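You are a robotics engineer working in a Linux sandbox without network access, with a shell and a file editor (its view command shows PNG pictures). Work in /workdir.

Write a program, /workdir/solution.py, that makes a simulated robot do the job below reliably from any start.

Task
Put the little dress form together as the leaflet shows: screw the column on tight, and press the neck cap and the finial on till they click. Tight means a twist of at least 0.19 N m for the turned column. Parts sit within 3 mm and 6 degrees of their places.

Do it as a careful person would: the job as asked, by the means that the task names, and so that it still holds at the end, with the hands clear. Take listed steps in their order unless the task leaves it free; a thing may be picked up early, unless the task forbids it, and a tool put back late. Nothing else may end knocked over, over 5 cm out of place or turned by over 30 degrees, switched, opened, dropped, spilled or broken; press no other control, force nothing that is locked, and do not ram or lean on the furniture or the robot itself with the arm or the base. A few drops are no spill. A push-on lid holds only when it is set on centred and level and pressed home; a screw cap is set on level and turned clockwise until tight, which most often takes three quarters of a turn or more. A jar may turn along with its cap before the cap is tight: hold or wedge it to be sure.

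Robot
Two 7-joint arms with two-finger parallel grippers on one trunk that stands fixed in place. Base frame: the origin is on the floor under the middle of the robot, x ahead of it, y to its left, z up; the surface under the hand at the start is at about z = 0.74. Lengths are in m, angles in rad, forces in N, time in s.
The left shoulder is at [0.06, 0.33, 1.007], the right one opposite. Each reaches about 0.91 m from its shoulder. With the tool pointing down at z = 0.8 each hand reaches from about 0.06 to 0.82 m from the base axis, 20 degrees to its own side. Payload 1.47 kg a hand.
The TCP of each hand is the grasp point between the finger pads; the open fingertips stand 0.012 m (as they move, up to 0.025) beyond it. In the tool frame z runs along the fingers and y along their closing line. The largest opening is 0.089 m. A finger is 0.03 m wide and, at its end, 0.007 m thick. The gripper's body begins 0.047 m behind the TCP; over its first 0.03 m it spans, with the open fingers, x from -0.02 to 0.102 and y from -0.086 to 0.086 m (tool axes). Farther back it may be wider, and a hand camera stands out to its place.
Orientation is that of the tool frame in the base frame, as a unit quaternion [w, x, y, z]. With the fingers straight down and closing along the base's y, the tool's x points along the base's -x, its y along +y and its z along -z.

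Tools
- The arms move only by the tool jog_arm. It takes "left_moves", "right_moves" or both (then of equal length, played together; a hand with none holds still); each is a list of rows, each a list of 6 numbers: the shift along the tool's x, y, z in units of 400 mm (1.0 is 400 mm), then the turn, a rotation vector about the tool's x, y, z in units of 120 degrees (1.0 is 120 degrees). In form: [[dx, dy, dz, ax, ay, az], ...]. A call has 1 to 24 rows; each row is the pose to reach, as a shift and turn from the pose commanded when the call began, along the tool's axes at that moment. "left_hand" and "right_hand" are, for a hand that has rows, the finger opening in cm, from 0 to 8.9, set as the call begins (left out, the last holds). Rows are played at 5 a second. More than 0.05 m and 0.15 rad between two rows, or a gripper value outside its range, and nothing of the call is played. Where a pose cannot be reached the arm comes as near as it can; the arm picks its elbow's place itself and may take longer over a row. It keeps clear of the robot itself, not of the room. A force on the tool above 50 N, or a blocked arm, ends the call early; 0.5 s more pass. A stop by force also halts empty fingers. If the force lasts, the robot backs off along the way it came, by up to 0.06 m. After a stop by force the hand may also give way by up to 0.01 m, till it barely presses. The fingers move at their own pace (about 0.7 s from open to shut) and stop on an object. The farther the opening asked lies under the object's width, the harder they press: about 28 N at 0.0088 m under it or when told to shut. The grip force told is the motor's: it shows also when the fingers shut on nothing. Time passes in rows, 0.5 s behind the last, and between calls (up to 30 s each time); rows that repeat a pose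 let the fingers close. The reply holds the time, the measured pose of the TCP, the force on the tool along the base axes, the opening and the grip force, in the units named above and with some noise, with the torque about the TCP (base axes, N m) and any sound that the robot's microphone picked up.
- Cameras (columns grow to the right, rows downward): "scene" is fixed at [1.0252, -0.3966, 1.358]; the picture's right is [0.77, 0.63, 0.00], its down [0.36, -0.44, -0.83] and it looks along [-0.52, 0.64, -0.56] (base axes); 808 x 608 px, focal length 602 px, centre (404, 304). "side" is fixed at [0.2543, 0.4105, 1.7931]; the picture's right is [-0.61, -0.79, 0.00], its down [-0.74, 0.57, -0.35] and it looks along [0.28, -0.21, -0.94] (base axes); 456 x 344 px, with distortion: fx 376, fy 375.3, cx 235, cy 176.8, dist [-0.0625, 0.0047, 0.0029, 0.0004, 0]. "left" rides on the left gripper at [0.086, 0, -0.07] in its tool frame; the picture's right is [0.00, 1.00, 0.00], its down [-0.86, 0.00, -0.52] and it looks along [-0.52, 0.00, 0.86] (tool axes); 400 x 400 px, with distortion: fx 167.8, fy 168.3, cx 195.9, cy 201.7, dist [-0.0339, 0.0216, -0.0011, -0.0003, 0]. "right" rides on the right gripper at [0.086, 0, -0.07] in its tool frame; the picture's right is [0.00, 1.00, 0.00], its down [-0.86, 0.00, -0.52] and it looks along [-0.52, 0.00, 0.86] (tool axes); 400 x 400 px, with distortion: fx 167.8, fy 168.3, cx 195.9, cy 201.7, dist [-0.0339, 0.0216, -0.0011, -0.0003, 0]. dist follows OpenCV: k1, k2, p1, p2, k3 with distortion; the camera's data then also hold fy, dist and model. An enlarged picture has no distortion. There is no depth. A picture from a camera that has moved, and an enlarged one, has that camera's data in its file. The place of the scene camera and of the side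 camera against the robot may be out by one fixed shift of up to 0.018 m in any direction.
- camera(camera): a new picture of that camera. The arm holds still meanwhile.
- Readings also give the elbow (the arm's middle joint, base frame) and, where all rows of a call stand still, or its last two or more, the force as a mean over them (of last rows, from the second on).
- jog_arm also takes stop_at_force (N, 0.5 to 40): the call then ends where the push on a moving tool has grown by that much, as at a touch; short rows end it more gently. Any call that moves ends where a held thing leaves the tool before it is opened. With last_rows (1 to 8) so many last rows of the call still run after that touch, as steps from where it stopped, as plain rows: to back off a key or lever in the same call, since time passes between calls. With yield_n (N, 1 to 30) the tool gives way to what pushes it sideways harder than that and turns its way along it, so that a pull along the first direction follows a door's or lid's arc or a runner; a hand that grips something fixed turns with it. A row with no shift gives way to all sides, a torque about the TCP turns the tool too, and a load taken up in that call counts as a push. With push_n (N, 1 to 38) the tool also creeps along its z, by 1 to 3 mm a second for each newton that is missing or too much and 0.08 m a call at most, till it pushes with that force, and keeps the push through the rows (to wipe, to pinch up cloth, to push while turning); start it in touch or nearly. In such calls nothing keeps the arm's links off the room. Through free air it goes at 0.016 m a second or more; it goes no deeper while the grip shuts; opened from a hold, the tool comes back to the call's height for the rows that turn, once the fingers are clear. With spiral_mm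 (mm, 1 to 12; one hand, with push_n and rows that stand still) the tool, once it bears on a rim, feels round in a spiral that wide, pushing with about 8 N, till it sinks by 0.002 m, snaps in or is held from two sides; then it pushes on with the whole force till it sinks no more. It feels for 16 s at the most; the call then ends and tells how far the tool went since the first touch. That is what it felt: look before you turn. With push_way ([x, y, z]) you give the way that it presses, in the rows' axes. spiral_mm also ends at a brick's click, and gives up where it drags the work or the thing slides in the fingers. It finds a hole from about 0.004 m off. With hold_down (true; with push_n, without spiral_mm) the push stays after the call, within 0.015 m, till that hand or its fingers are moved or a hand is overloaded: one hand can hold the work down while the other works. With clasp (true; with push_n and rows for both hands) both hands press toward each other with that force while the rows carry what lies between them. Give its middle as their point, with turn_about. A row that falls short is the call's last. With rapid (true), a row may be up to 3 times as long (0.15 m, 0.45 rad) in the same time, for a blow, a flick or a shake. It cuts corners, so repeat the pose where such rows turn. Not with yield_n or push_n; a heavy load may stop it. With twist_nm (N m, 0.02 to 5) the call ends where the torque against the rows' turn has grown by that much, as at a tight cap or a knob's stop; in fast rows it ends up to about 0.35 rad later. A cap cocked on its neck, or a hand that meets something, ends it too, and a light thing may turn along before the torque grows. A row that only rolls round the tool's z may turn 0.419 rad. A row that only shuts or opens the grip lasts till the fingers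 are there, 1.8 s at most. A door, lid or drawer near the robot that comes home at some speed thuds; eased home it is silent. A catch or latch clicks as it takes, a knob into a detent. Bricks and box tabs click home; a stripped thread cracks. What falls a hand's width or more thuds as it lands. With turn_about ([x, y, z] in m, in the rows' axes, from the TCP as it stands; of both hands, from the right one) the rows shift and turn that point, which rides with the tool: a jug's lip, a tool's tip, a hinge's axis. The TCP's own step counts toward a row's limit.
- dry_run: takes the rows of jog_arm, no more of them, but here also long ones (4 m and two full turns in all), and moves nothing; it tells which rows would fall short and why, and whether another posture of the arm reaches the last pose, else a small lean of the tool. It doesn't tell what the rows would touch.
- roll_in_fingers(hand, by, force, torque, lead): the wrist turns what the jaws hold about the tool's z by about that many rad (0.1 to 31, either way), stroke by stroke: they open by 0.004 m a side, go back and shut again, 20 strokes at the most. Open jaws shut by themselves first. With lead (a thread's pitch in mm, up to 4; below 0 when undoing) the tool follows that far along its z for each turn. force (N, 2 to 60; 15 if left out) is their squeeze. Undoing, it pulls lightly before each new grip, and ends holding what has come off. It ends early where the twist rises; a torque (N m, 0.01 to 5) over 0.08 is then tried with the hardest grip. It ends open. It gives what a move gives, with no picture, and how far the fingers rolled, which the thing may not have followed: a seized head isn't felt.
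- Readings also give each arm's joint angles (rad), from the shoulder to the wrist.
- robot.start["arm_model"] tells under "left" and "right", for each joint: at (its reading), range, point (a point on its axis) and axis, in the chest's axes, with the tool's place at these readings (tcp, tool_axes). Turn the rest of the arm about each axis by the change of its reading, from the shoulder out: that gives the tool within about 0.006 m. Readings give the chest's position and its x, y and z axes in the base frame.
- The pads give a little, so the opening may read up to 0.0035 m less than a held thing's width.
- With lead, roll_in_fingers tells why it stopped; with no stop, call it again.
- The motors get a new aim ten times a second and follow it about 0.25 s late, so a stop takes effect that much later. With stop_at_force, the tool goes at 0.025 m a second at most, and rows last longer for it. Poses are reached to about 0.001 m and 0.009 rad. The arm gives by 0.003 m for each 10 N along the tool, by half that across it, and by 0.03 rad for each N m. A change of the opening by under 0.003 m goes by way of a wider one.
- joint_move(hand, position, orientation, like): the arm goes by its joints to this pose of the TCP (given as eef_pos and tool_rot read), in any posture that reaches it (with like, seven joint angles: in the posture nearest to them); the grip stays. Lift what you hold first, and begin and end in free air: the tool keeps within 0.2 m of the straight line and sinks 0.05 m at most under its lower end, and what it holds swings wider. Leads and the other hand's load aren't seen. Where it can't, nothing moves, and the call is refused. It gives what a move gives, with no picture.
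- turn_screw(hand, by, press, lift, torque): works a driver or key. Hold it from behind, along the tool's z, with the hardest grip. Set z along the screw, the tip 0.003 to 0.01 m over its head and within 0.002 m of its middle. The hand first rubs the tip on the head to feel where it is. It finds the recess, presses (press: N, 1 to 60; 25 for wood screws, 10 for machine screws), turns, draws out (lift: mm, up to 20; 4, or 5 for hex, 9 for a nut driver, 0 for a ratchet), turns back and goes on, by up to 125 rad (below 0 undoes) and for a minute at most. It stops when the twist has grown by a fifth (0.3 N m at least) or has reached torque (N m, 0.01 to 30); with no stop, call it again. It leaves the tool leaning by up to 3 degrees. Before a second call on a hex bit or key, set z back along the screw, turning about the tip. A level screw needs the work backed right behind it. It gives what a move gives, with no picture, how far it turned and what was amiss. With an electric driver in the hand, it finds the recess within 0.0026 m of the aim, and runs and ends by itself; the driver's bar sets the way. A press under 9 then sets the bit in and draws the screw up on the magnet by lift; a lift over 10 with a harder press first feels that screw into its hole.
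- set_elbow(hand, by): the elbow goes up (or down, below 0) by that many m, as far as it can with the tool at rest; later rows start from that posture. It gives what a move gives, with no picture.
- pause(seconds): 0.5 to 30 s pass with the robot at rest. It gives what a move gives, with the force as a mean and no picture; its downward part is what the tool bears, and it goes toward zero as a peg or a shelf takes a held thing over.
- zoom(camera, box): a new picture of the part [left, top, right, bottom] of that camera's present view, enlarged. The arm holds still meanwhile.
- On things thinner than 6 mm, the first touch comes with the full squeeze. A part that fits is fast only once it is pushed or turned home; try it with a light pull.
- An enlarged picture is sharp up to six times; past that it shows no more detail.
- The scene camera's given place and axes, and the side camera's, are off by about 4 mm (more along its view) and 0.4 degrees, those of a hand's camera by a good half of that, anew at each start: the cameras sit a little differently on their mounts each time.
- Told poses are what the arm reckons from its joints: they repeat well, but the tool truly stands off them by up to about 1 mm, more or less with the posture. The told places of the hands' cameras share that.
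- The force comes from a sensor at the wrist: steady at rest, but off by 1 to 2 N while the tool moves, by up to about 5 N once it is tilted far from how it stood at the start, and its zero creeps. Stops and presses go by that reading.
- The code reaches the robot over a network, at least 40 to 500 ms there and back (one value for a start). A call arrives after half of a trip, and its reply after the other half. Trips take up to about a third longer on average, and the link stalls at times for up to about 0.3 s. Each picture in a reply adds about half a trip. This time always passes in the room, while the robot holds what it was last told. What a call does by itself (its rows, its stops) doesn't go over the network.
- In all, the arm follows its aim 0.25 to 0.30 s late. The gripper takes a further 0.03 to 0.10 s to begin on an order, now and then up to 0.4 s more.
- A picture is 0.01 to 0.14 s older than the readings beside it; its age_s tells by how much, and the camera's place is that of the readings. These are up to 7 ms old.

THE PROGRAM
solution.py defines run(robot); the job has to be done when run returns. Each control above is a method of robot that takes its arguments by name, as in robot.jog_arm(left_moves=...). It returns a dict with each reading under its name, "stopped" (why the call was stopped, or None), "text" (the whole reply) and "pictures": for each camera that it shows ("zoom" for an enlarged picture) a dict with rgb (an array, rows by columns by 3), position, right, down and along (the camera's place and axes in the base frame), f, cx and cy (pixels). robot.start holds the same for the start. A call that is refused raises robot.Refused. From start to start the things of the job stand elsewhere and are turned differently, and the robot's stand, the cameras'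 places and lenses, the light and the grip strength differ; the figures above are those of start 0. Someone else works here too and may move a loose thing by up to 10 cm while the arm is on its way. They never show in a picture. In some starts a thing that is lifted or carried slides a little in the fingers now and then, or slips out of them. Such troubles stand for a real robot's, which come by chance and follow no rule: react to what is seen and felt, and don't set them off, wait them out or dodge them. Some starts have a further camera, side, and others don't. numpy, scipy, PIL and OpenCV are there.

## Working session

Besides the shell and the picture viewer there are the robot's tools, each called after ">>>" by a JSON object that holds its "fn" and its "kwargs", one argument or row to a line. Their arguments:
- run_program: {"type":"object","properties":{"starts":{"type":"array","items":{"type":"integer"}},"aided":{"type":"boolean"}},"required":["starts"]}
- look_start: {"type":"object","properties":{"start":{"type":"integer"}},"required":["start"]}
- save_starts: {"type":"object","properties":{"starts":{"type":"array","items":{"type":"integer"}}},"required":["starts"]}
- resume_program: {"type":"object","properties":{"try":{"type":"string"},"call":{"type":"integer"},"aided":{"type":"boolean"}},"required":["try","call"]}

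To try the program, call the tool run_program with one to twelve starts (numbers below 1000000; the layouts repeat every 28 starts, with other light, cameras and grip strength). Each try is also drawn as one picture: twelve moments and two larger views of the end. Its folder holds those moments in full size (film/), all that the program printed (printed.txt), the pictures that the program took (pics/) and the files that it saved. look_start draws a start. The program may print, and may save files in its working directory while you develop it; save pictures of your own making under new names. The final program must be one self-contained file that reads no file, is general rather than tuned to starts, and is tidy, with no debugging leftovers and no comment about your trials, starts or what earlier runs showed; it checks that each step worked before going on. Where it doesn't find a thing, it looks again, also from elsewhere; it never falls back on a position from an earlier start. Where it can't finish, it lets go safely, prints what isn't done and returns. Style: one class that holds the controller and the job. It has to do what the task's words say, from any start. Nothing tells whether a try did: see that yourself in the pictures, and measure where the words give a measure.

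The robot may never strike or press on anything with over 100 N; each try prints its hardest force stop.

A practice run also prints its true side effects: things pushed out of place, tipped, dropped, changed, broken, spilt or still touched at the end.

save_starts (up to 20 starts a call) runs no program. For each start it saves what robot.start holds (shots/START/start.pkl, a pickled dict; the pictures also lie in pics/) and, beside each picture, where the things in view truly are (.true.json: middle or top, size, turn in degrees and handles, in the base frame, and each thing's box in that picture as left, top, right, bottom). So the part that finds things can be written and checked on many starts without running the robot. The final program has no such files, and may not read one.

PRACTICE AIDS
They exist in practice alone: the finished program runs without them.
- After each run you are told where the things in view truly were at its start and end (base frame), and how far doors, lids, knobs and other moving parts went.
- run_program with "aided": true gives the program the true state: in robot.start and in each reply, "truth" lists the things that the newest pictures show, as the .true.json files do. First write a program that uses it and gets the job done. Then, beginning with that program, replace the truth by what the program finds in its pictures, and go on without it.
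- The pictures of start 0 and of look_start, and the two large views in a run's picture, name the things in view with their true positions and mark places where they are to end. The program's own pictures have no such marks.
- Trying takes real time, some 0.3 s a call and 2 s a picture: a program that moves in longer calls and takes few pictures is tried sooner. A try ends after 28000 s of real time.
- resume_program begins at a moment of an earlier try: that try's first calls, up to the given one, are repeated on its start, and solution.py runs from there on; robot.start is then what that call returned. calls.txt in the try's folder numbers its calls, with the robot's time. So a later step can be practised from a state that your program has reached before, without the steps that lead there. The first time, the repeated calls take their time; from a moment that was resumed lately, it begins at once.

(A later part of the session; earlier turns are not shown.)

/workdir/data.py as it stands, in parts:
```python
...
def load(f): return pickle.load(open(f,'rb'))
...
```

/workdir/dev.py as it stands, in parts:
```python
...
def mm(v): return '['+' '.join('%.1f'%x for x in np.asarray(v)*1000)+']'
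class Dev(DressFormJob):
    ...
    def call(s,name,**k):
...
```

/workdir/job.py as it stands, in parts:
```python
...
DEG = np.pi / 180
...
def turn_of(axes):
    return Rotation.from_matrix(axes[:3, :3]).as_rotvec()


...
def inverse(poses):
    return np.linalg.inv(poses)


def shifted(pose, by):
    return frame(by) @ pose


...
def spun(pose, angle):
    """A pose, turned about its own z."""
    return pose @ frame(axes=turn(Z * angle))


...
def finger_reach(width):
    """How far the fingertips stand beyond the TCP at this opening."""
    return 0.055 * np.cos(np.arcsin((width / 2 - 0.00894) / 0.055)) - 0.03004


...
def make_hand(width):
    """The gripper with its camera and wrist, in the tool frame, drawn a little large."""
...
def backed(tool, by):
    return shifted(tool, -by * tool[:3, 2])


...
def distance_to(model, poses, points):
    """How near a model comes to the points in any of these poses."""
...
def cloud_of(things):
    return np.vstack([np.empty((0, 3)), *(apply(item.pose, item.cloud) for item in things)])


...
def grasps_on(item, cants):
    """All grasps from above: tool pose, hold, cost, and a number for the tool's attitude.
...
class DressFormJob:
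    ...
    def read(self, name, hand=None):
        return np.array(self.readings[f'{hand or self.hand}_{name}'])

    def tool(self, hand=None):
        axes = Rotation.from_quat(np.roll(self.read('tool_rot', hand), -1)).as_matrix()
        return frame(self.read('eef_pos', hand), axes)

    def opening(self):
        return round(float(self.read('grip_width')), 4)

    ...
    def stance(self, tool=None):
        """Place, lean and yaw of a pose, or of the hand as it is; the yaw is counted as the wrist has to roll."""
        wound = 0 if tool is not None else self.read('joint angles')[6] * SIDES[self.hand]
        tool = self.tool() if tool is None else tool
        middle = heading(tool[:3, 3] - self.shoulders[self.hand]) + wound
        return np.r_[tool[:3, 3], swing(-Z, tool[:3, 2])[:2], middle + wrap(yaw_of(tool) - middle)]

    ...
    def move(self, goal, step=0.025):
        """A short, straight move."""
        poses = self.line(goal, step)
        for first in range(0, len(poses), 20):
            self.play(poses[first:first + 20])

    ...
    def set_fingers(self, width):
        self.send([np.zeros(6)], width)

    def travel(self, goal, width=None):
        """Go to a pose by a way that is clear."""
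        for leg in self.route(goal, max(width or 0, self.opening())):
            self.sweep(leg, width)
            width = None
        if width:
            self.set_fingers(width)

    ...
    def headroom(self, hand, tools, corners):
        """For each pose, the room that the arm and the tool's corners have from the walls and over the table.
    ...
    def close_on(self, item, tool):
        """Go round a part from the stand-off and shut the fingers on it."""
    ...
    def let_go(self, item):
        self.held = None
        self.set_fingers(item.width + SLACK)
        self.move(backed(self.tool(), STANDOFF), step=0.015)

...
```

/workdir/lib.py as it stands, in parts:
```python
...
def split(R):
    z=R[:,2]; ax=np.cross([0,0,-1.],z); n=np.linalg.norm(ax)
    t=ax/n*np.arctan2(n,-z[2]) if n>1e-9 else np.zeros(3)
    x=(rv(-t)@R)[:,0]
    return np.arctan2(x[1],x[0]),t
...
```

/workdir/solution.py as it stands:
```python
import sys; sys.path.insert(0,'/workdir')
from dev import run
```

```bash
cd /workdir && sed -n '/ site /,$p' runs/019_start34/log.txt | cut -c1-230 | head -40; echo; sed -n '/plan turcol/,$p' runs/019_start11/log.txt | cut -c1-230 | head -60; echo;  sed -n '/plan braros/,$p' runs/019_start0/log.txt | cut -c1-230 | head -90
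```

```text
38 t52 site [ 0.584 -0.052] 45 ['cross foot']
38 t52 plan crofoo left aside c2.8 tilt0 roll-134 tip [30.0 0.0 6.0] cpu3
42 t80   recognise crofoo e[0.1 -0.5 -0.1] t0.0/0 y0.2 ['0.85/0', '0.84/0', '0.83/180']
42 t80 plan crofoo left aside c2.8 tilt0 roll-134 tip [30.0 0.0 6.0] cpu1
45 t86   confirm True e[0.3 -0.4 -0.3] t0.1/0 y0.1 sc0.95
54 t99   hold w18.0 f28 d [0.1 -0.2 0.5] r0.1 e[0.6 -0.2 -0.8] t0.1/0 y-0.0 sc0.88
56 t106   ! jog_arm left {} stopped in row 17 (left hand): the held thing left the tool; the commanded pose is now the measured one F [0.4 0.9 0.1]
56 t106 Setback: the cross foot slipped out of the fingers.
56 t106 SETBACK the cross foot slipped out of the fingers ['sweep', 'play', 'jog', 'send']
59 t111 site [ 0.584 -0.052] 45 []
59 t111 plan stufoo right seat c1.5 tilt0 roll75 tip [-30.0 0.0 6.0] cpu4
65 t128   recognise stufoo e[0.5 -0.2 -0.5] t0.0/0 y-0.0 ['0.86/0', '0.82/0']
65 t128 plan stufoo right seat c1.2 tilt0 roll74 tip [-30.0 0.0 6.0] cpu0
68 t132   confirm True e[0.4 -0.1 -0.4] t0.1/0 y0.1 sc0.86
78 t147   hold w18.0 f28 d [0.4 -0.0 0.0] r0.3 e[0.6 0.3 0.2] t0.4/0 y0.0 sc0.80
80 t151   ! jog_arm right {} stopped in row 7 (right hand): the held thing left the tool; the commanded pose is now the measured one F [-0.3  1.2  0. ]
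80 t151 Setback: the studded foot slipped out of the fingers.
80 t151 SETBACK the studded foot slipped out of the fingers ['sweep', 'play', 'jog', 'send']
83 t156 search studded foot
86 t161   found e[1.8 -0.1 0.3] t80.6/90 y-0.1
86 t161 site [ 0.584 -0.052] 45 []
86 t161 plan stufoo NONE
86 t161 search studded foot
88 t166   found e[1.0 0.3 -0.1] t90.0/90 y0.4
88 t166 Setback: there is no way to take the studded foot.
88 t166 SETBACK there is no way to take the studded foot ['start_stand', 'carry', 'approach', 'plan_or_clear']
91 t172 site [ 0.584 -0.052] 45 []
91 t172 plan stufoo NONE
91 t172 search studded foot
94 t176   found e[1.1 -0.2 -0.1] t90.0/90 y0.4
94 t176 Setback: there is no way to take the studded foot.
94 t176 SETBACK there is no way to take the studded foot ['start_stand', 'carry', 'approach', 'plan_or_clear']
97 t183 site [ 0.584 -0.052] 45 []
97 t183 plan stufoo NONE
97 t183 search studded foot
100 t187   found e[1.2 0.7 -0.1] t90.0/90 y0.4
100 t187 Setback: there is no way to take the studded foot.
100 t187 SETBACK there is no way to take the studded foot ['start_stand', 'carry', 'approach', 'plan_or_clear']
103 t193 site [ 0.584 -0.052] 45 []
103 t193 plan stufoo NONE

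132 t250 plan turcol left seat c0.5 tilt0 roll5 tip [0.0 0.0 20.0] cpu1
135 t256   recognise turcol e[0.7 0.4 0.5] t0.1/0 ['0.95/0', '0.96/0']
135 t256 plan turcol left seat c0.5 tilt0 roll-3 tip [0.0 0.0 20.0] cpu0
138 t260   confirm True e[0.8 0.1 0.2] t0.2/0 sc0.68
146 t274   hold w26.6 f28 d [0.3 0.1 -0.5] r0.1 e[1.0 -0.5 0.7] t0.3/0 sc0.58
149 t279   foot True d [-0.2 -0.3 0.1] e[0.6 -0.2 0.2] t0.0/0 y-0.0 sc0.88
153 t285   hold w26.6 f28 d [0.0 -0.0 0.0] r0.1 e[0.4 -0.8 0.7] t0.2/0 sc0.60
153 t285   foot True d [0.1 0.0 -0.3] e[0.7 -0.2 -0.1] t0.0/0 y-0.0 sc0.64
157 t293   feel 4 True above4.4 off [0.4 -0.2] F [-0.4 -0.2  0.5]
157 t293   holder studded foot c4.1 tilt60 camz0.87 tip [55.5 0.0 17.2] cpu1
157 t293   sector [-2.2  0.2]
158 t297   roll -2.20 {} z820.6 xy [471.8 34.8] T 0.01 F [-0.4 -0.3  0.3] w26.6
161 t304   ! jog_arm right {} right hand out of reach, approached as far as the arm can: row 2 (row 2: the arm would meet the other arm; short by 0.022 m and 0.0 rad) F [ 0.1 -0.4 -0.2]
161 t304 Setback: the right hand did not get there: out of reach.
161 t304 SETBACK the right hand did not get there: out of reach ['screw', 'travel', 'sweep', 'play']
168 t321 plan turcol right seat c0.6 tilt0 roll3 tip [0.0 0.0 23.0] cpu0
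172 t329   recognise turcol e[-0.4 -0.5 -2.9] t0.0/0 ['1.00/0']
172 t329 plan turcol right seat c0.6 tilt0 roll7 tip [0.0 0.0 20.0] cpu0
175 t334   confirm True e[-0.4 -0.4 -0.6] t0.2/0 sc0.67
183 t347   holder cross foot c4.2 tilt60 camz0.87 tip [-55.5 0.0 17.2] cpu1
183 t347   sector [0.8 2.5]
184 t350   roll 0.77 {} z820.0 xy [471.6 34.9] T 0.01 F [ 0.  -0.2 -0.2] w26.6
185 t352   elbow left [0.01 0.52 1.23] [-0.06  0.37  1.27] ideal [-0.07  0.34  1.28]
187 t358   elbow left [-0.03  0.52  1.22] [-0.08  0.41  1.26] ideal [-0.09  0.35  1.26]
194 t371 Setback: the fingers met something on their way round the cross foot.
194 t371 SETBACK the fingers met something on their way round the cross foot ['carry', 'finish', 'screw', 'close_on']
201 t387 plan turcol left seat c0.6 tilt0 roll6 tip [0.0 0.0 23.0] cpu0
204 t393   recognise turcol e[0.1 -0.6 -2.7] t0.0/0 ['1.00/0']
204 t393 plan turcol left seat c0.7 tilt0 roll0 tip [0.0 0.0 20.0] cpu0
207 t398   confirm True e[0.1 -0.5 0.1] t0.2/0 sc0.68
216 t412   hold w26.6 f28 d [0.4 0.1 -0.3] r0.2 e[1.1 -1.0 0.6] t0.4/0 sc0.65
220 t419   foot False d [0.0 0.0 0.0] e[72.7 -44.2 -16.1] t0.0/0 y75.0 sc0.02
226 t429   foot False d [0.0 0.0 0.0] e[34.7 -77.2 -16.1] t0.0/0 y-70.0 sc0.02
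232 t439   foot False d [0.0 0.0 0.0] e[86.7 3.8 -16.1] t0.0/1 y41.0 sc0.04
238 t449   foot False d [0.0 0.0 0.0] e[73.7 -45.2 -16.1] t0.0/1 y75.0 sc0.01
244 t458   foot False d [0.0 0.0 0.0] e[35.7 -78.2 -16.1] t0.0/0 y-70.0 sc0.01
250 t468   foot False d [0.0 0.0 0.0] e[86.7 3.8 -16.1] t0.0/1 y41.0 sc0.04
256 t478   foot False d [0.0 0.0 0.0] e[73.7 -45.2 -16.1] t0.0/1 y76.0 sc0.02
262 t488   foot False d [0.0 0.0 0.0] e[35.7 -78.2 -16.1] t0.0/0 y-70.0 sc0.01
268 t498   foot False d [0.0 0.0 0.0] e[85.7 3.8 -16.1] t0.0/0 y41.0 sc0.03
271 t503 Setback: the stand is not as it was left.
271 t503 SETBACK the stand is not as it was left ['carry', 'put_on', 'line_up', 'find_stand']
278 t518 plan turcol left seat c0.6 tilt1 roll2 tip [0.0 0.0 20.0] cpu0
281 t522   recognise turcol e[0.7 -0.2 -21.9] t1.1/0 []
281 t522 Setback: the turned column is not where it was seen.
281 t522 SETBACK the turned column is not where it was seen ['assemble', 'advance', 'carry', 'approach']
284 t529 search turned column
287 t532   found e[46.3 -96.7 -36.0] t180.0/0
287 t532 plan turcol NONE
287 t532 search turned column
289 t547   found e[-6.2 19.6 -35.9] t0.0/0
289 t547 Setback: there is no way to take the turned column.
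289 t547 SETBACK there is no way to take the turned column ['advance', 'carry', 'approach', 'plan_or_clear']
292 t554 plan turcol left seat c0.5 tilt0 roll3 tip [0.0 0.0 20.0] cpu0
295 t559   recognise turcol e[-6.2 19.6 -35.9] t0.0/0 []
295 t559 Setback: the turned column is not where it was seen.
295 t559 SETBACK the turned column is not where it was seen ['assemble', 'advance', 'carry', 'approach']
298 t566 search turned column
301 t569   found e[6.4 -15.4 -48.5] t90.0/0
301 t569 plan turcol right aside c5.8 tilt33 roll-59 tip [1.6 0.0 26.2] cpu0

99 t158 plan braros left seat c3.6 tilt7 roll41 tip [-10.8 0.0 4.6] cpu3
102 t166   recognise braros e[-1.3 0.6 -0.8] t25.0/26 ['0.94/25', '0.94/25', '0.94/0']
102 t166 plan braros left seat c3.3 tilt7 roll42 tip [-10.2 0.0 6.0] cpu1
106 t172   confirm True e[-1.4 0.6 -0.8] t25.0/26 sc0.82
116 t186   hold w31.9 f28 d [0.1 0.1 0.1] r0.0 e[-0.8 0.9 -1.3] t25.1/26 sc0.82
120 t192   foot True d [0.5 0.5 0.2] e[0.0 1.8 -1.4] t0.1/0 y0.4 sc0.90
124 t197   hold w31.9 f28 d [0.1 -0.0 0.1] r0.0 e[-0.4 1.1 -0.8] t0.1/1 sc0.80
124 t197   foot True d [0.0 -0.0 -0.0] e[0.0 1.8 -1.5] t0.1/0 y0.4 sc0.45
127 t203   feel 4 True above0.4 off [0.6 -0.6] F [0.6 0.  0.8]
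130 t205   guide stufoo True d [-0.1 0.1 -0.0] e[-0.1 0.9 -1.5] t0.2/0 y1.0 sc0.47
130 t205   seated braros e[-1.4 1.1 -0.7] t0.0/0 z [0.763, 0.772]
130 t205 plan turcol left seat c0.5 tilt0 roll0 tip [0.0 0.0 20.0] cpu1
133 t211   recognise turcol e[-0.5 0.2 -0.4] t0.0/0 ['0.92/0', '0.92/0']
133 t211 plan turcol left seat c0.5 tilt0 roll6 tip [0.0 0.0 20.0] cpu0
136 t214   confirm True e[-0.5 0.3 -0.8] t0.0/0 sc0.61
144 t225   hold w26.4 f28 d [0.3 0.1 -0.2] r0.1 e[-0.3 0.2 -0.5] t0.2/0 sc0.57
147 t230   foot True d [-0.1 -0.4 0.1] e[-0.2 0.5 -1.4] t0.2/0 y0.2 sc0.84
151 t234   hold w26.4 f28 d [0.1 0.0 -0.0] r0.1 e[-0.6 0.5 -0.7] t0.3/0 sc0.65
151 t234   foot True d [0.0 0.2 0.3] e[-0.1 0.7 -1.1] t0.2/0 y0.3 sc0.77
155 t241   feel 4 True above4.1 off [-0.2 -0.5] F [-0.4  0.   0.4]
155 t241   holder NONE cpu1
155 t241   sector [-2.3  2.5]
156 t244   roll -2.32 {} z819.6 xy [640.7 123.6] T -0.02 F [-0.2 -0.4  0. ] w26.4
157 t250   roll 3.40 {'push_n': 6, 'twist_nm': 0.08} z818.9 xy [641.4 122.9] T 0.02 F [0.2 0.  4. ] w26.4
158 t252   roll 1.41 {'push_n': 6, 'twist_nm': 0.08} z818.5 xy [641.2 123.3] T 0.02 F [-0.7  0.1  5.4] w26.4
161 t258   roll -4.80 {} z814.9 xy [640.1 123.8] T -0.02 F [-0.1  0.3  0.1] w36.4
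163 t265   roll 3.40 {'push_n': 6, 'twist_nm': 0.08} z813.8 xy [640.4 122.1] T 0.02 F [-0.3 -0.8  5. ] w26.8
164 t267   roll 1.40 {'push_n': 6, 'twist_nm': 0.08} z813.4 xy [639.8 122.6] T 0.02 F [-2.8  0.4  5.9] w26.8
167 t273   roll -4.80 {} z814.6 xy [640.8 125.0] T -0.02 F [ 0.2  0.1 -0.2] w36.4
169 t280   roll 3.40 {'push_n': 6, 'twist_nm': 0.08} z813.0 xy [641.4 121.6] T 0.03 F [-1.2 -2.   5.7] w26.8
170 t282   roll 1.39 {'push_n': 6, 'twist_nm': 0.08} z812.7 xy [641.0 124.2] T 0.03 F [-2.5  0.4  7.2] w26.8
173 t288   roll -4.79 {} z813.0 xy [640.7 124.2] T -0.01 F [ 0.1 -0.1  0.1] w36.7
175 t296   roll 3.40 {'push_n': 6, 'twist_nm': 0.08} z812.0 xy [641.1 123.0] T 0.02 F [-1.7  0.5  5.6] w26.8
176 t299   roll 1.40 {'push_n': 6, 'twist_nm': 0.08} z811.7 xy [640.6 123.5] T 0.01 F [-0.7  0.5  5.5] w26.8
179 t305   roll -4.80 {} z811.5 xy [640.6 124.9] T -0.01 F [-0.1  0.  -0.2] w36.7
181 t311   roll 3.40 {'push_n': 6, 'twist_nm': 0.08} z811.1 xy [641.6 123.7] T 0.02 F [-1.2 -0.1  5.3] w26.8
182 t314   roll 1.40 {'push_n': 6, 'twist_nm': 0.08} z810.8 xy [641.4 124.0] T 0.01 F [-1.7  0.1  6.1] w26.8
185 t319   roll -4.79 {} z811.1 xy [640.4 124.4] T -0.01 F [ 0.1  0.2 -0.2] w36.4
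187 t323   ! jog_arm left {'push_n': 6, 'twist_nm': 0.08} stopped in row 9 (left hand): the torque grew by the amount asked; the commanded pose is now the measured one F [-0.3 -0.1  0.1]
187 t323   roll 3.40 {'push_n': 6, 'twist_nm': 0.08} z810.7 xy [640.9 123.3] T -0.03 F [-0.3 -0.1  0.1] w26.4
188 t324   roll 0.06 {'push_n': 24} z809.3 xy [644.0 122.8] T 0.11 F [-6.1  2.9 18.9] w26.4
189 t325   roll 0.06 {'push_n': 24} z809.1 xy [644.3 122.7] T 0.12 F [-7.4  2.2 22.7] w26.4
190 t327   roll 0.06 {'push_n': 24} z809.0 xy [644.5 122.9] T 0.1 F [-7.5  2.5 22.6] w26.8
191 t328   roll 0.06 {'push_n': 24} z808.7 xy [644.8 122.8] T 0.12 F [-7.3  2.6 22.9] w26.8
192 t329   roll 0.06 {'push_n': 24} z808.4 xy [645.5 122.8] T 0.13 F [-8.   2.5 24.1] w26.8
193 t330   roll 0.06 {'push_n': 24} z808.3 xy [645.7 122.7] T 0.22 F [-5.   1.8 23.1] w26.8
194 t332   roll 0.06 {'push_n': 24} z808.3 xy [645.9 122.6] T 0.29 F [-6.2  2.2 24.6] w26.8
195 t332   roll -0.02 {} z808.2 xy [646.0 122.6] T -0.07 F [-5.8  2.7 24.5] w26.8
197 t336 Setback: the left hand did not get there: out of reach.
197 t336 SETBACK the left hand did not get there: out of reach ['finish', 'let_go', 'move', 'play']
200 t340 plan turcol left seat c0.6 tilt0 roll5 tip [0.0 0.0 23.0] cpu0
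203 t344   recognise turcol e[-6.1 2.7 -0.8] t0.0/0 []
203 t344 Setback: the turned column is not where it was seen.
203 t344 SETBACK the turned column is not where it was seen ['assemble', 'advance', 'carry', 'approach']
206 t350 search turned column
209 t353   found e[0.8 -42.1 -44.4] t90.0/0
209 t353 plan turcol right aside c9.7 tilt34 roll39 tip [-3.8 0.0 27.6] cpu2
215 t368   recognise turcol e[0.8 -42.1 -44.4] t90.0/0 []
215 t368 Setback: the turned column is not where it was seen.
215 t368 SETBACK the turned column is not where it was seen ['assemble', 'advance', 'carry', 'approach']
218 t373 search turned column
221 t378   found e[43.5 4.4 -44.2] t90.0/0
221 t378 plan turcol NONE
221 t378 search turned column
224 t384   found e[1.2 -40.8 -44.6] t90.0/0
224 t384 Setback: there is no way to take the turned column.
224 t384 SETBACK there is no way to take the turned column ['advance', 'carry', 'approach', 'plan_or_clear']
227 t390 plan turcol NONE
227 t390 search turned column
230 t398   found e[43.0 4.7 -44.3] t90.0/0
230 t398 Setback: there is no way to take the turned column.
230 t398 SETBACK there is no way to take the turned column ['advance', 'carry', 'approach', 'plan_or_clear']
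233 t404 plan turcol NONE
233 t404 search turned column
236 t409   found e[1.4 -40.3 -44.5] t90.0/0
236 t409 Setback: there is no way to take the turned column.
236 t409 SETBACK there is no way to take the turned column ['advance', 'carry', 'approach', 'plan_or_clear']
239 t415 plan turcol right aside c8.3 tilt32 roll-133 tip [0.9 0.0 31.5] cpu2
242 t423   recognise turcol e[1.4 -40.3 -44.5] t90.0/0 []
242 t423 Setback: the turned column is not where it was seen.
242 t423 SETBACK the turned column is not where it was seen ['assemble', 'advance', 'carry', 'approach']
245 t429 search turned column
248 t433   found e[43.3 4.5 -44.3] t90.0/0
248 t433 plan turcol NONE
248 t433 search turned column
251 t438   found e[-48.3 -2.3 -44.4] t90.0/0
251 t438 Setback: there is no way to take the turned column.
251 t438 SETBACK there is no way to take the turned column ['advance', 'carry', 'approach', 'plan_or_clear']
254 t445 plan turcol NONE
254 t445 search turned column
```

View /workdir/runs/019_start3/film.png

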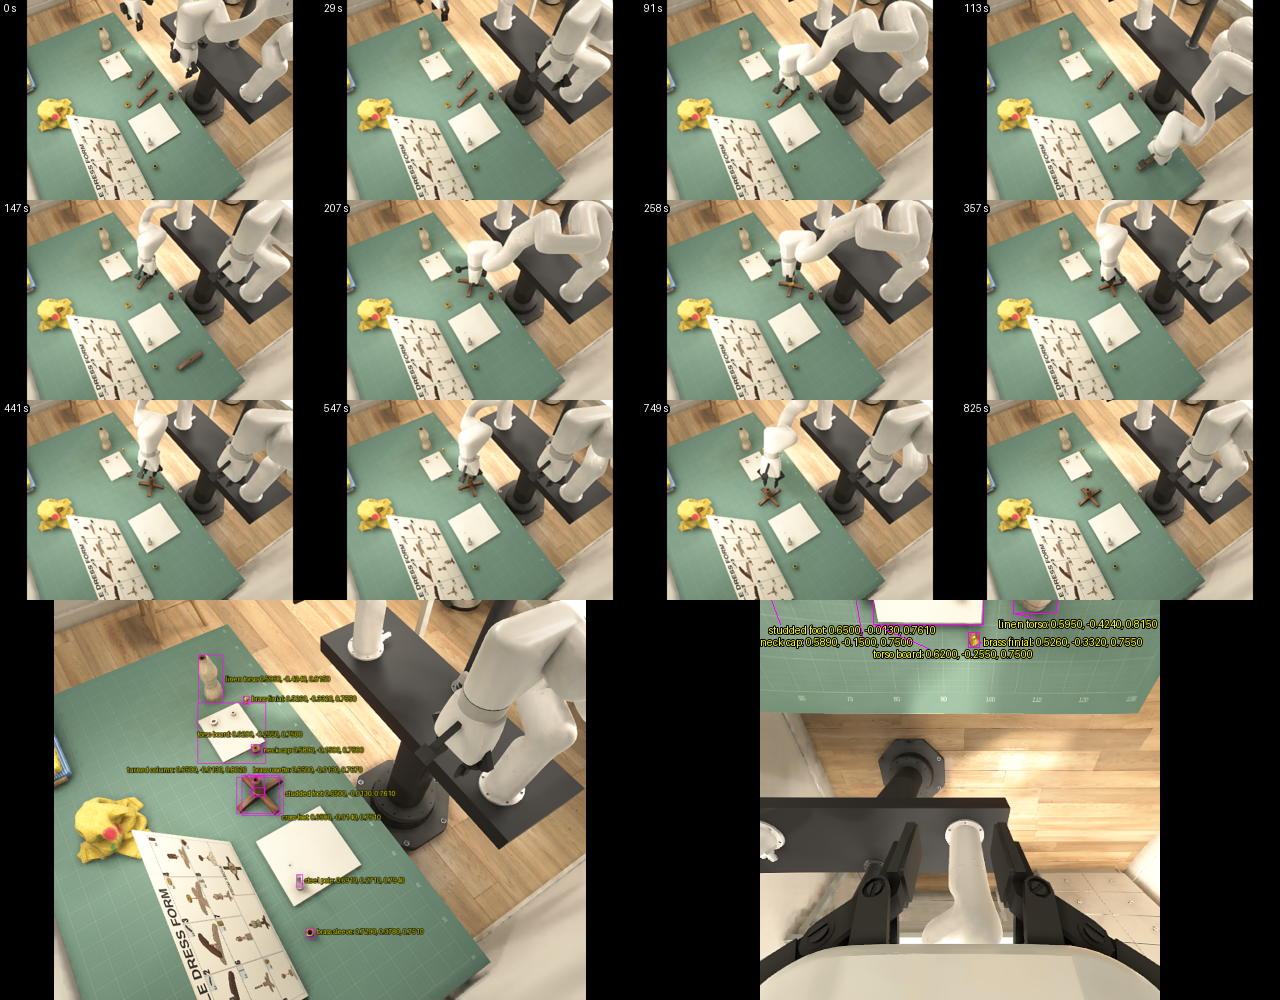

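```bash
cd /workdir && export OMP_NUM_THREADS=1 OPENBLAS_NUM_THREADS=1 && python - <<'EOF'
import pickle,glob
for r in ('019_start3','019_start11'):
  print(r)
  for f in sorted(glob.glob(f'runs/{r}/s[0-9]*.pkl')):
    n=int(f.split('/')[-1][1:4])
    if 145<n<385 and ('approach' in f or 'line_up' in f):
        d=pickle.load(open(f,'rb')); T=d['truth']
        print(n,[(T[k]['centre'],T[k]['yaw']) for k in ('studded foot','turned column')])
        if r.endswith('11') and n>215: break
EOF
sed -n 155,166p runs/019_start0/calls.txt | cut -c1-260
```

```text
019_start3
150 [([0.511, -0.013, 0.761], 45.0), ([0.457, 0.112, 0.766], 57.0)]
160 [([0.511, -0.013, 0.761], 45.0), ([0.457, 0.112, 0.766], 57.0)]
163 [([0.511, -0.013, 0.761], 45.0), ([0.457, 0.112, 0.766], 57.0)]
180 [([0.511, -0.013, 0.761], 45.0), ([0.511, -0.013, 0.819], 50.0)]
210 [([0.51, -0.015, 0.761], 91.0), ([0.51, -0.015, 0.802], 100.0)]
213 [([0.51, -0.015, 0.761], 91.0), ([0.51, -0.015, 0.802], 100.0)]
244 [([0.51, -0.015, 0.761], 166.0), ([0.51, -0.015, 0.802], 174.0)]
247 [([0.51, -0.015, 0.761], 166.0), ([0.51, -0.015, 0.802], 174.0)]
266 [([0.51, -0.014, 0.761], -132.0), ([0.51, -0.014, 0.802], -124.0)]
269 [([0.51, -0.014, 0.761], -132.0), ([0.51, -0.014, 0.802], -124.0)]
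289 [([0.51, -0.014, 0.761], -63.0), ([0.51, -0.014, 0.802], -55.0)]
292 [([0.51, -0.014, 0.761], -63.0), ([0.51, -0.014, 0.802], -55.0)]
322 [([0.512, -0.015, 0.761], 77.0), ([0.512, -0.015, 0.802], 81.0)]
325 [([0.512, -0.015, 0.761], 77.0), ([0.512, -0.015, 0.802], 81.0)]
346 [([0.511, -0.016, 0.761], 140.0), ([0.511, -0.016, 0.802], 148.0)]
349 [([0.511, -0.016, 0.761], 140.0), ([0.511, -0.016, 0.802], 148.0)]
368 [([0.511, -0.016, 0.761], -170.0), ([0.511, -0.016, 0.802], -162.0)]
371 [([0.511, -0.016, 0.761], -170.0), ([0.511, -0.016, 0.802], -162.0)]
019_start11
153 [([0.471, 0.035, 0.761], -150.0), ([0.471, 0.035, 0.82], -57.0)]
172 [([0.472, 0.035, 0.761], -27.0), ([0.472, 0.035, 0.802], 69.0)]
175 [([0.472, 0.035, 0.761], -27.0), ([0.472, 0.035, 0.802], 69.0)]
204 [([0.474, 0.032, 0.761], -52.0), ([0.474, 0.032, 0.802], 25.0)]
207 [([0.474, 0.032, 0.761], -52.0), ([0.474, 0.032, 0.802], 25.0)]
281 [([0.614, 0.046, 0.761], -44.0), ([0.614, 0.046, 0.802], 27.0)]
155 240.9 s jog_arm
156 244.1 s jog_arm
157 249.7 s jog_arm
158 252.4 s jog_arm
159 253.9 s jog_arm
160 255.1 s jog_arm
161 258.4 s jog_arm
162 259.4 s jog_arm
163 264.7 s jog_arm
164 267.3 s jog_arm
165 268.8 s jog_arm
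166 270.0 s jog_arm
```

```bash
cd /workdir && cat >> dev.py <<'EOF'
def resumed(robot,f,cls=Dev):
    d=pickle.load(open(f,'rb')); now=robot.start; robot.start=pickle.load(open(f.rsplit('/',1)[0]+'/start.pkl','rb')); j=cls(robot); J.print=j.log
    j.readings.update(d['readings']); j.readings.update(now); j.hand,j.hold,j.site,j.placed,j.table=d['hand'],d['hold'],d['site'],d['placed'],d['table']
    for i in (*j.parts,*j.boards,j.leaflet):
        i.pose=d['poses'][i.name]
        if i.name==d['held']: j.held=i
    for h,(e,m) in d['cams'].items(): j.cameras[h].mount,j.cameras[h].mat=e,m
    j.T=d['truth']; j.n=int(f.rsplit('/',1)[1][1:4]); return j
EOF
cat > exp2.py <<'EOF'
from dev import *
def dry(j,poses):
    rows=[np.r_[s[:3,3]/0.4,turn_of(s)/(120*DEG)].tolist() for s in inverse(j.tool())@np.array(poses)]
    return j.robot.dry_run(**{j.hand+'_moves':rows})
def run(robot):
    j=resumed(robot,'/workdir/runs/019_start11/s153_line_up.pkl'); col=j.held
    col.pose=j.tool()@j.hold; print('tool',j.tool()[:3,3],j.stance()[5]); j.held=None; j.set_fingers(0.0365); print('open',j.tool()[:3,3])
    t0=j.tool(); j.move(shifted(t0,Z*0.15)); j.placed=4
    j.hand='right'; foot=j.parts[1]
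    tools,holds,costs,att=grasps_on(foot,(0,))
    out=np.array([np.cos(-60*DEG),np.sin(-60*DEG),0])
    tips=(tools@np.r_[Z*finger_reach(0.018),1])[:,:3]-j.site[:3,3]
    head=j.headroom('right',tools,make_hand(0.018).points)
    for tilt,up in ((60,1),(45,0),(52.5,1)):
        ok=(abs(np.degrees(np.arcsin(-tools[:,:3,2]@out))-tilt)<2)&((tools[:,:3,0]@out<0)==up)&(tips@out>0.052)&(head>0.005)
        k=np.flatnonzero(ok)[np.argmin(costs[ok])]; g=tools[k]; print('== tilt',tilt,up,'tip',mm(tips[k]))
        try:
            j.hand='left'; j.move(shifted(t0,Z*0.2+Y*0.15),0.04); j.hand='right'
            j.travel(backed(g,0.04),0.032); j.close_on(foot,g); print('w',j.opening(),j.read('wrist_force'))
        except Setback as e: print('SB',e); continue
        arm=j.arm(); j.hand='left'; j.move(shifted(t0,Z*0.2),0.04)
        r=dry(j,[shifted(t0,Z*z) for z in np.linspace(0.18,0,10)]); print(r['text'][:500], list(r))
        try: j.move(t0)
        except Setback as e: print('SB',e)
        print('at',mm(j.tool()[:3,3]-t0[:3,3]))
        for sg in (1,-1):
            angles=sg*np.arange(1,15)*0.2
            rows=[[0,0,0,0,0,a/(120*DEG)] for a in angles]
            print(sg,robot.dry_run(left_moves=rows)['text'][:420])
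            print([round(1000*distance_to(make_hand(0.0365),[spun(j.tool(),a)],cloud_of(arm))) for a in angles])
        j.call('camera',camera='scene')
        j.move(shifted(t0,Z*0.2),0.04); j.hand='right'; j.let_go(foot)
EOF
echo "import sys; sys.path.insert(0,'/workdir')
from exp2 import run" > solution.py; ls runs/019_start11 | head -30 | tr '\n' ' '
```

```text
calls.txt film film.png log.txt pics printed.txt s011_calibrate.pkl s017_overview.pkl s024_overview.pkl s032_calibrate.pkl s038_overview.pkl s045_overview.pkl s049_approach.pkl s052_approach.pkl s062_lift.pkl s066_set_down.pkl s073_check_seated.pkl s077_approach.pkl s080_approach.pkl s088_lift.pkl s092_find_stand.pkl s095_line_up.pkl s102_check_seated.pkl s106_approach.pkl s109_approach.pkl s119_lift.pkl s122_find_stand.pkl s125_line_up.pkl s132_check_seated.pkl s135_approach.pkl 
```

>>> {"fn": "resume_program", "kwargs": {
  "try": "019_start11",
  "call": 157,
  "aided": true
}}

```text
start 11: the program ran to its end; ended at 408 s after 61 calls; force stops 0; side effects: none; picture: runs/020_start11/film.png
truly, at the start (base frame, m): studded foot middle [0.465, -0.085, 0.761], turned 100.0 degrees; cross foot middle [0.595, 0.044, 0.751], turned 25.0 degrees; brass rosette middle [0.432, 0.303, 0.744], turned 43.0 degrees; steel pole middle [0.658, 0.29, 0.794], turned -97.0 degrees; brass sleeve middle [0.685, 0.217, 0.759], turned -136.0 degrees; linen torso middle [0.681, -0.378, 0.815], turned -54.0 degrees; turned column middle [0.591, 0.251, 0.774], turned -42.0 degrees; neck cap middle [0.646, -0.049, 0.75], turned 51.0 degrees; brass finial middle [0.472, -0.366, 0.755], turned -134.0 degrees; torso board middle [0.57, -0.255, 0.75], turned -90.0 degrees; stand parts board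 middle [0.589, 0.231, 0.755], turned -97.0 degrees
truly, at the end (base frame, m): studded foot middle [0.471, 0.035, 0.761], turned -150.0 degrees; cross foot middle [0.471, 0.035, 0.751], turned -60.0 degrees; brass rosette middle [0.471, 0.034, 0.767], turned 3.0 degrees; steel pole middle [0.658, 0.29, 0.794], turned -97.0 degrees; brass sleeve middle [0.685, 0.217, 0.759], turned -136.0 degrees; linen torso middle [0.681, -0.378, 0.815], turned -54.0 degrees; turned column middle [0.471, 0.035, 0.802], turned -57.0 degrees; neck cap middle [0.646, -0.049, 0.75], turned 51.0 degrees; brass finial middle [0.472, -0.366, 0.755], turned -134.0 degrees; torso board middle [0.57, -0.255, 0.75], turned -90.0 degrees; stand parts board middle [0.589, 0.231, 0.755], turned -97.0 degrees
tool [0.472  0.0347 0.8206] -0.523909921610603
open [0.472  0.0347 0.8206]
== tilt 60 1 tip [26.6 -47.0 16.7]
w 0.0181 [ 0.4 -0.2 -0.1]
every row is in reach ['stopped', 'text', 'every row is in reach', 'truth', 'pictures']
at [0.8 0.0 -0.1]
1 every row is in reach
[2, -8, -8, -5, 11, 26, 18, 13, 10, 12, 13, 11, 12, 21]
-1 every row is in reach
[21, 18, 13, 11, 14, 12, 11, 18, 21, 19, 17, 21, 25, 21]
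== tilt 45 0 tip [28.5 -50.3 11.7]
w 0.0181 [0.1 0.5 0.5]
every row is in reach ['stopped', 'text', 'every row is in reach', 'truth', 'pictures']
at [-0.6 0.6 0.0]
1 every row is in reach
[9, 9, 9, 9, 9, 24, 24, 16, 16, 18, 18, 17, 17, 25]
-1 every row is in reach
[25, 21, 16, 16, 19, 17, 17, 18, 25, 27, 27, 30, 30, 30]
== tilt 52.5 1 tip [28.6 -50.4 12.5]
w 0.0181 [ 0.3 -0.2  0. ]
every row is in reach ['stopped', 'text', 'every row is in reach', 'truth', 'pictures']
at [-0.8 -0.1 0.0]
1 every row is in reach
[-3, -11, -11, -5, 7, 16, 9, 6, 3, 3, 3, 3, 6, 11]
-1 every row is in reach
[13, 8, 3, 3, 3, 3, 3, 10, 11, 10, 9, 11, 14, 11]
```

```bash
cd /workdir && ls runs/020_start11/pics | head; python - <<'EOF'
import glob
from PIL import Image
fs=sorted(glob.glob('runs/020_start11/pics/*scene.png')); print(fs)
fs=fs[-3:]
ims=[Image.open(f) for f in fs]; print(ims[0].size)
W=Image.new('RGB',(ims[0].size[0]*len(ims)//1,ims[0].size[1]))
for k,i in enumerate(ims): W.paste(i,(k*i.size[0],0))
W=W.resize((W.size[0]*2//3,W.size[1]*2//3)); W.save('tmp/m.png')
EOF
```

```text
206_scene.json
206_scene.png
229_scene.json
229_scene.png
251_scene.json
251_scene.png
['runs/020_start11/pics/206_scene.png', 'runs/020_start11/pics/229_scene.png', 'runs/020_start11/pics/251_scene.png']
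(808, 608)
```

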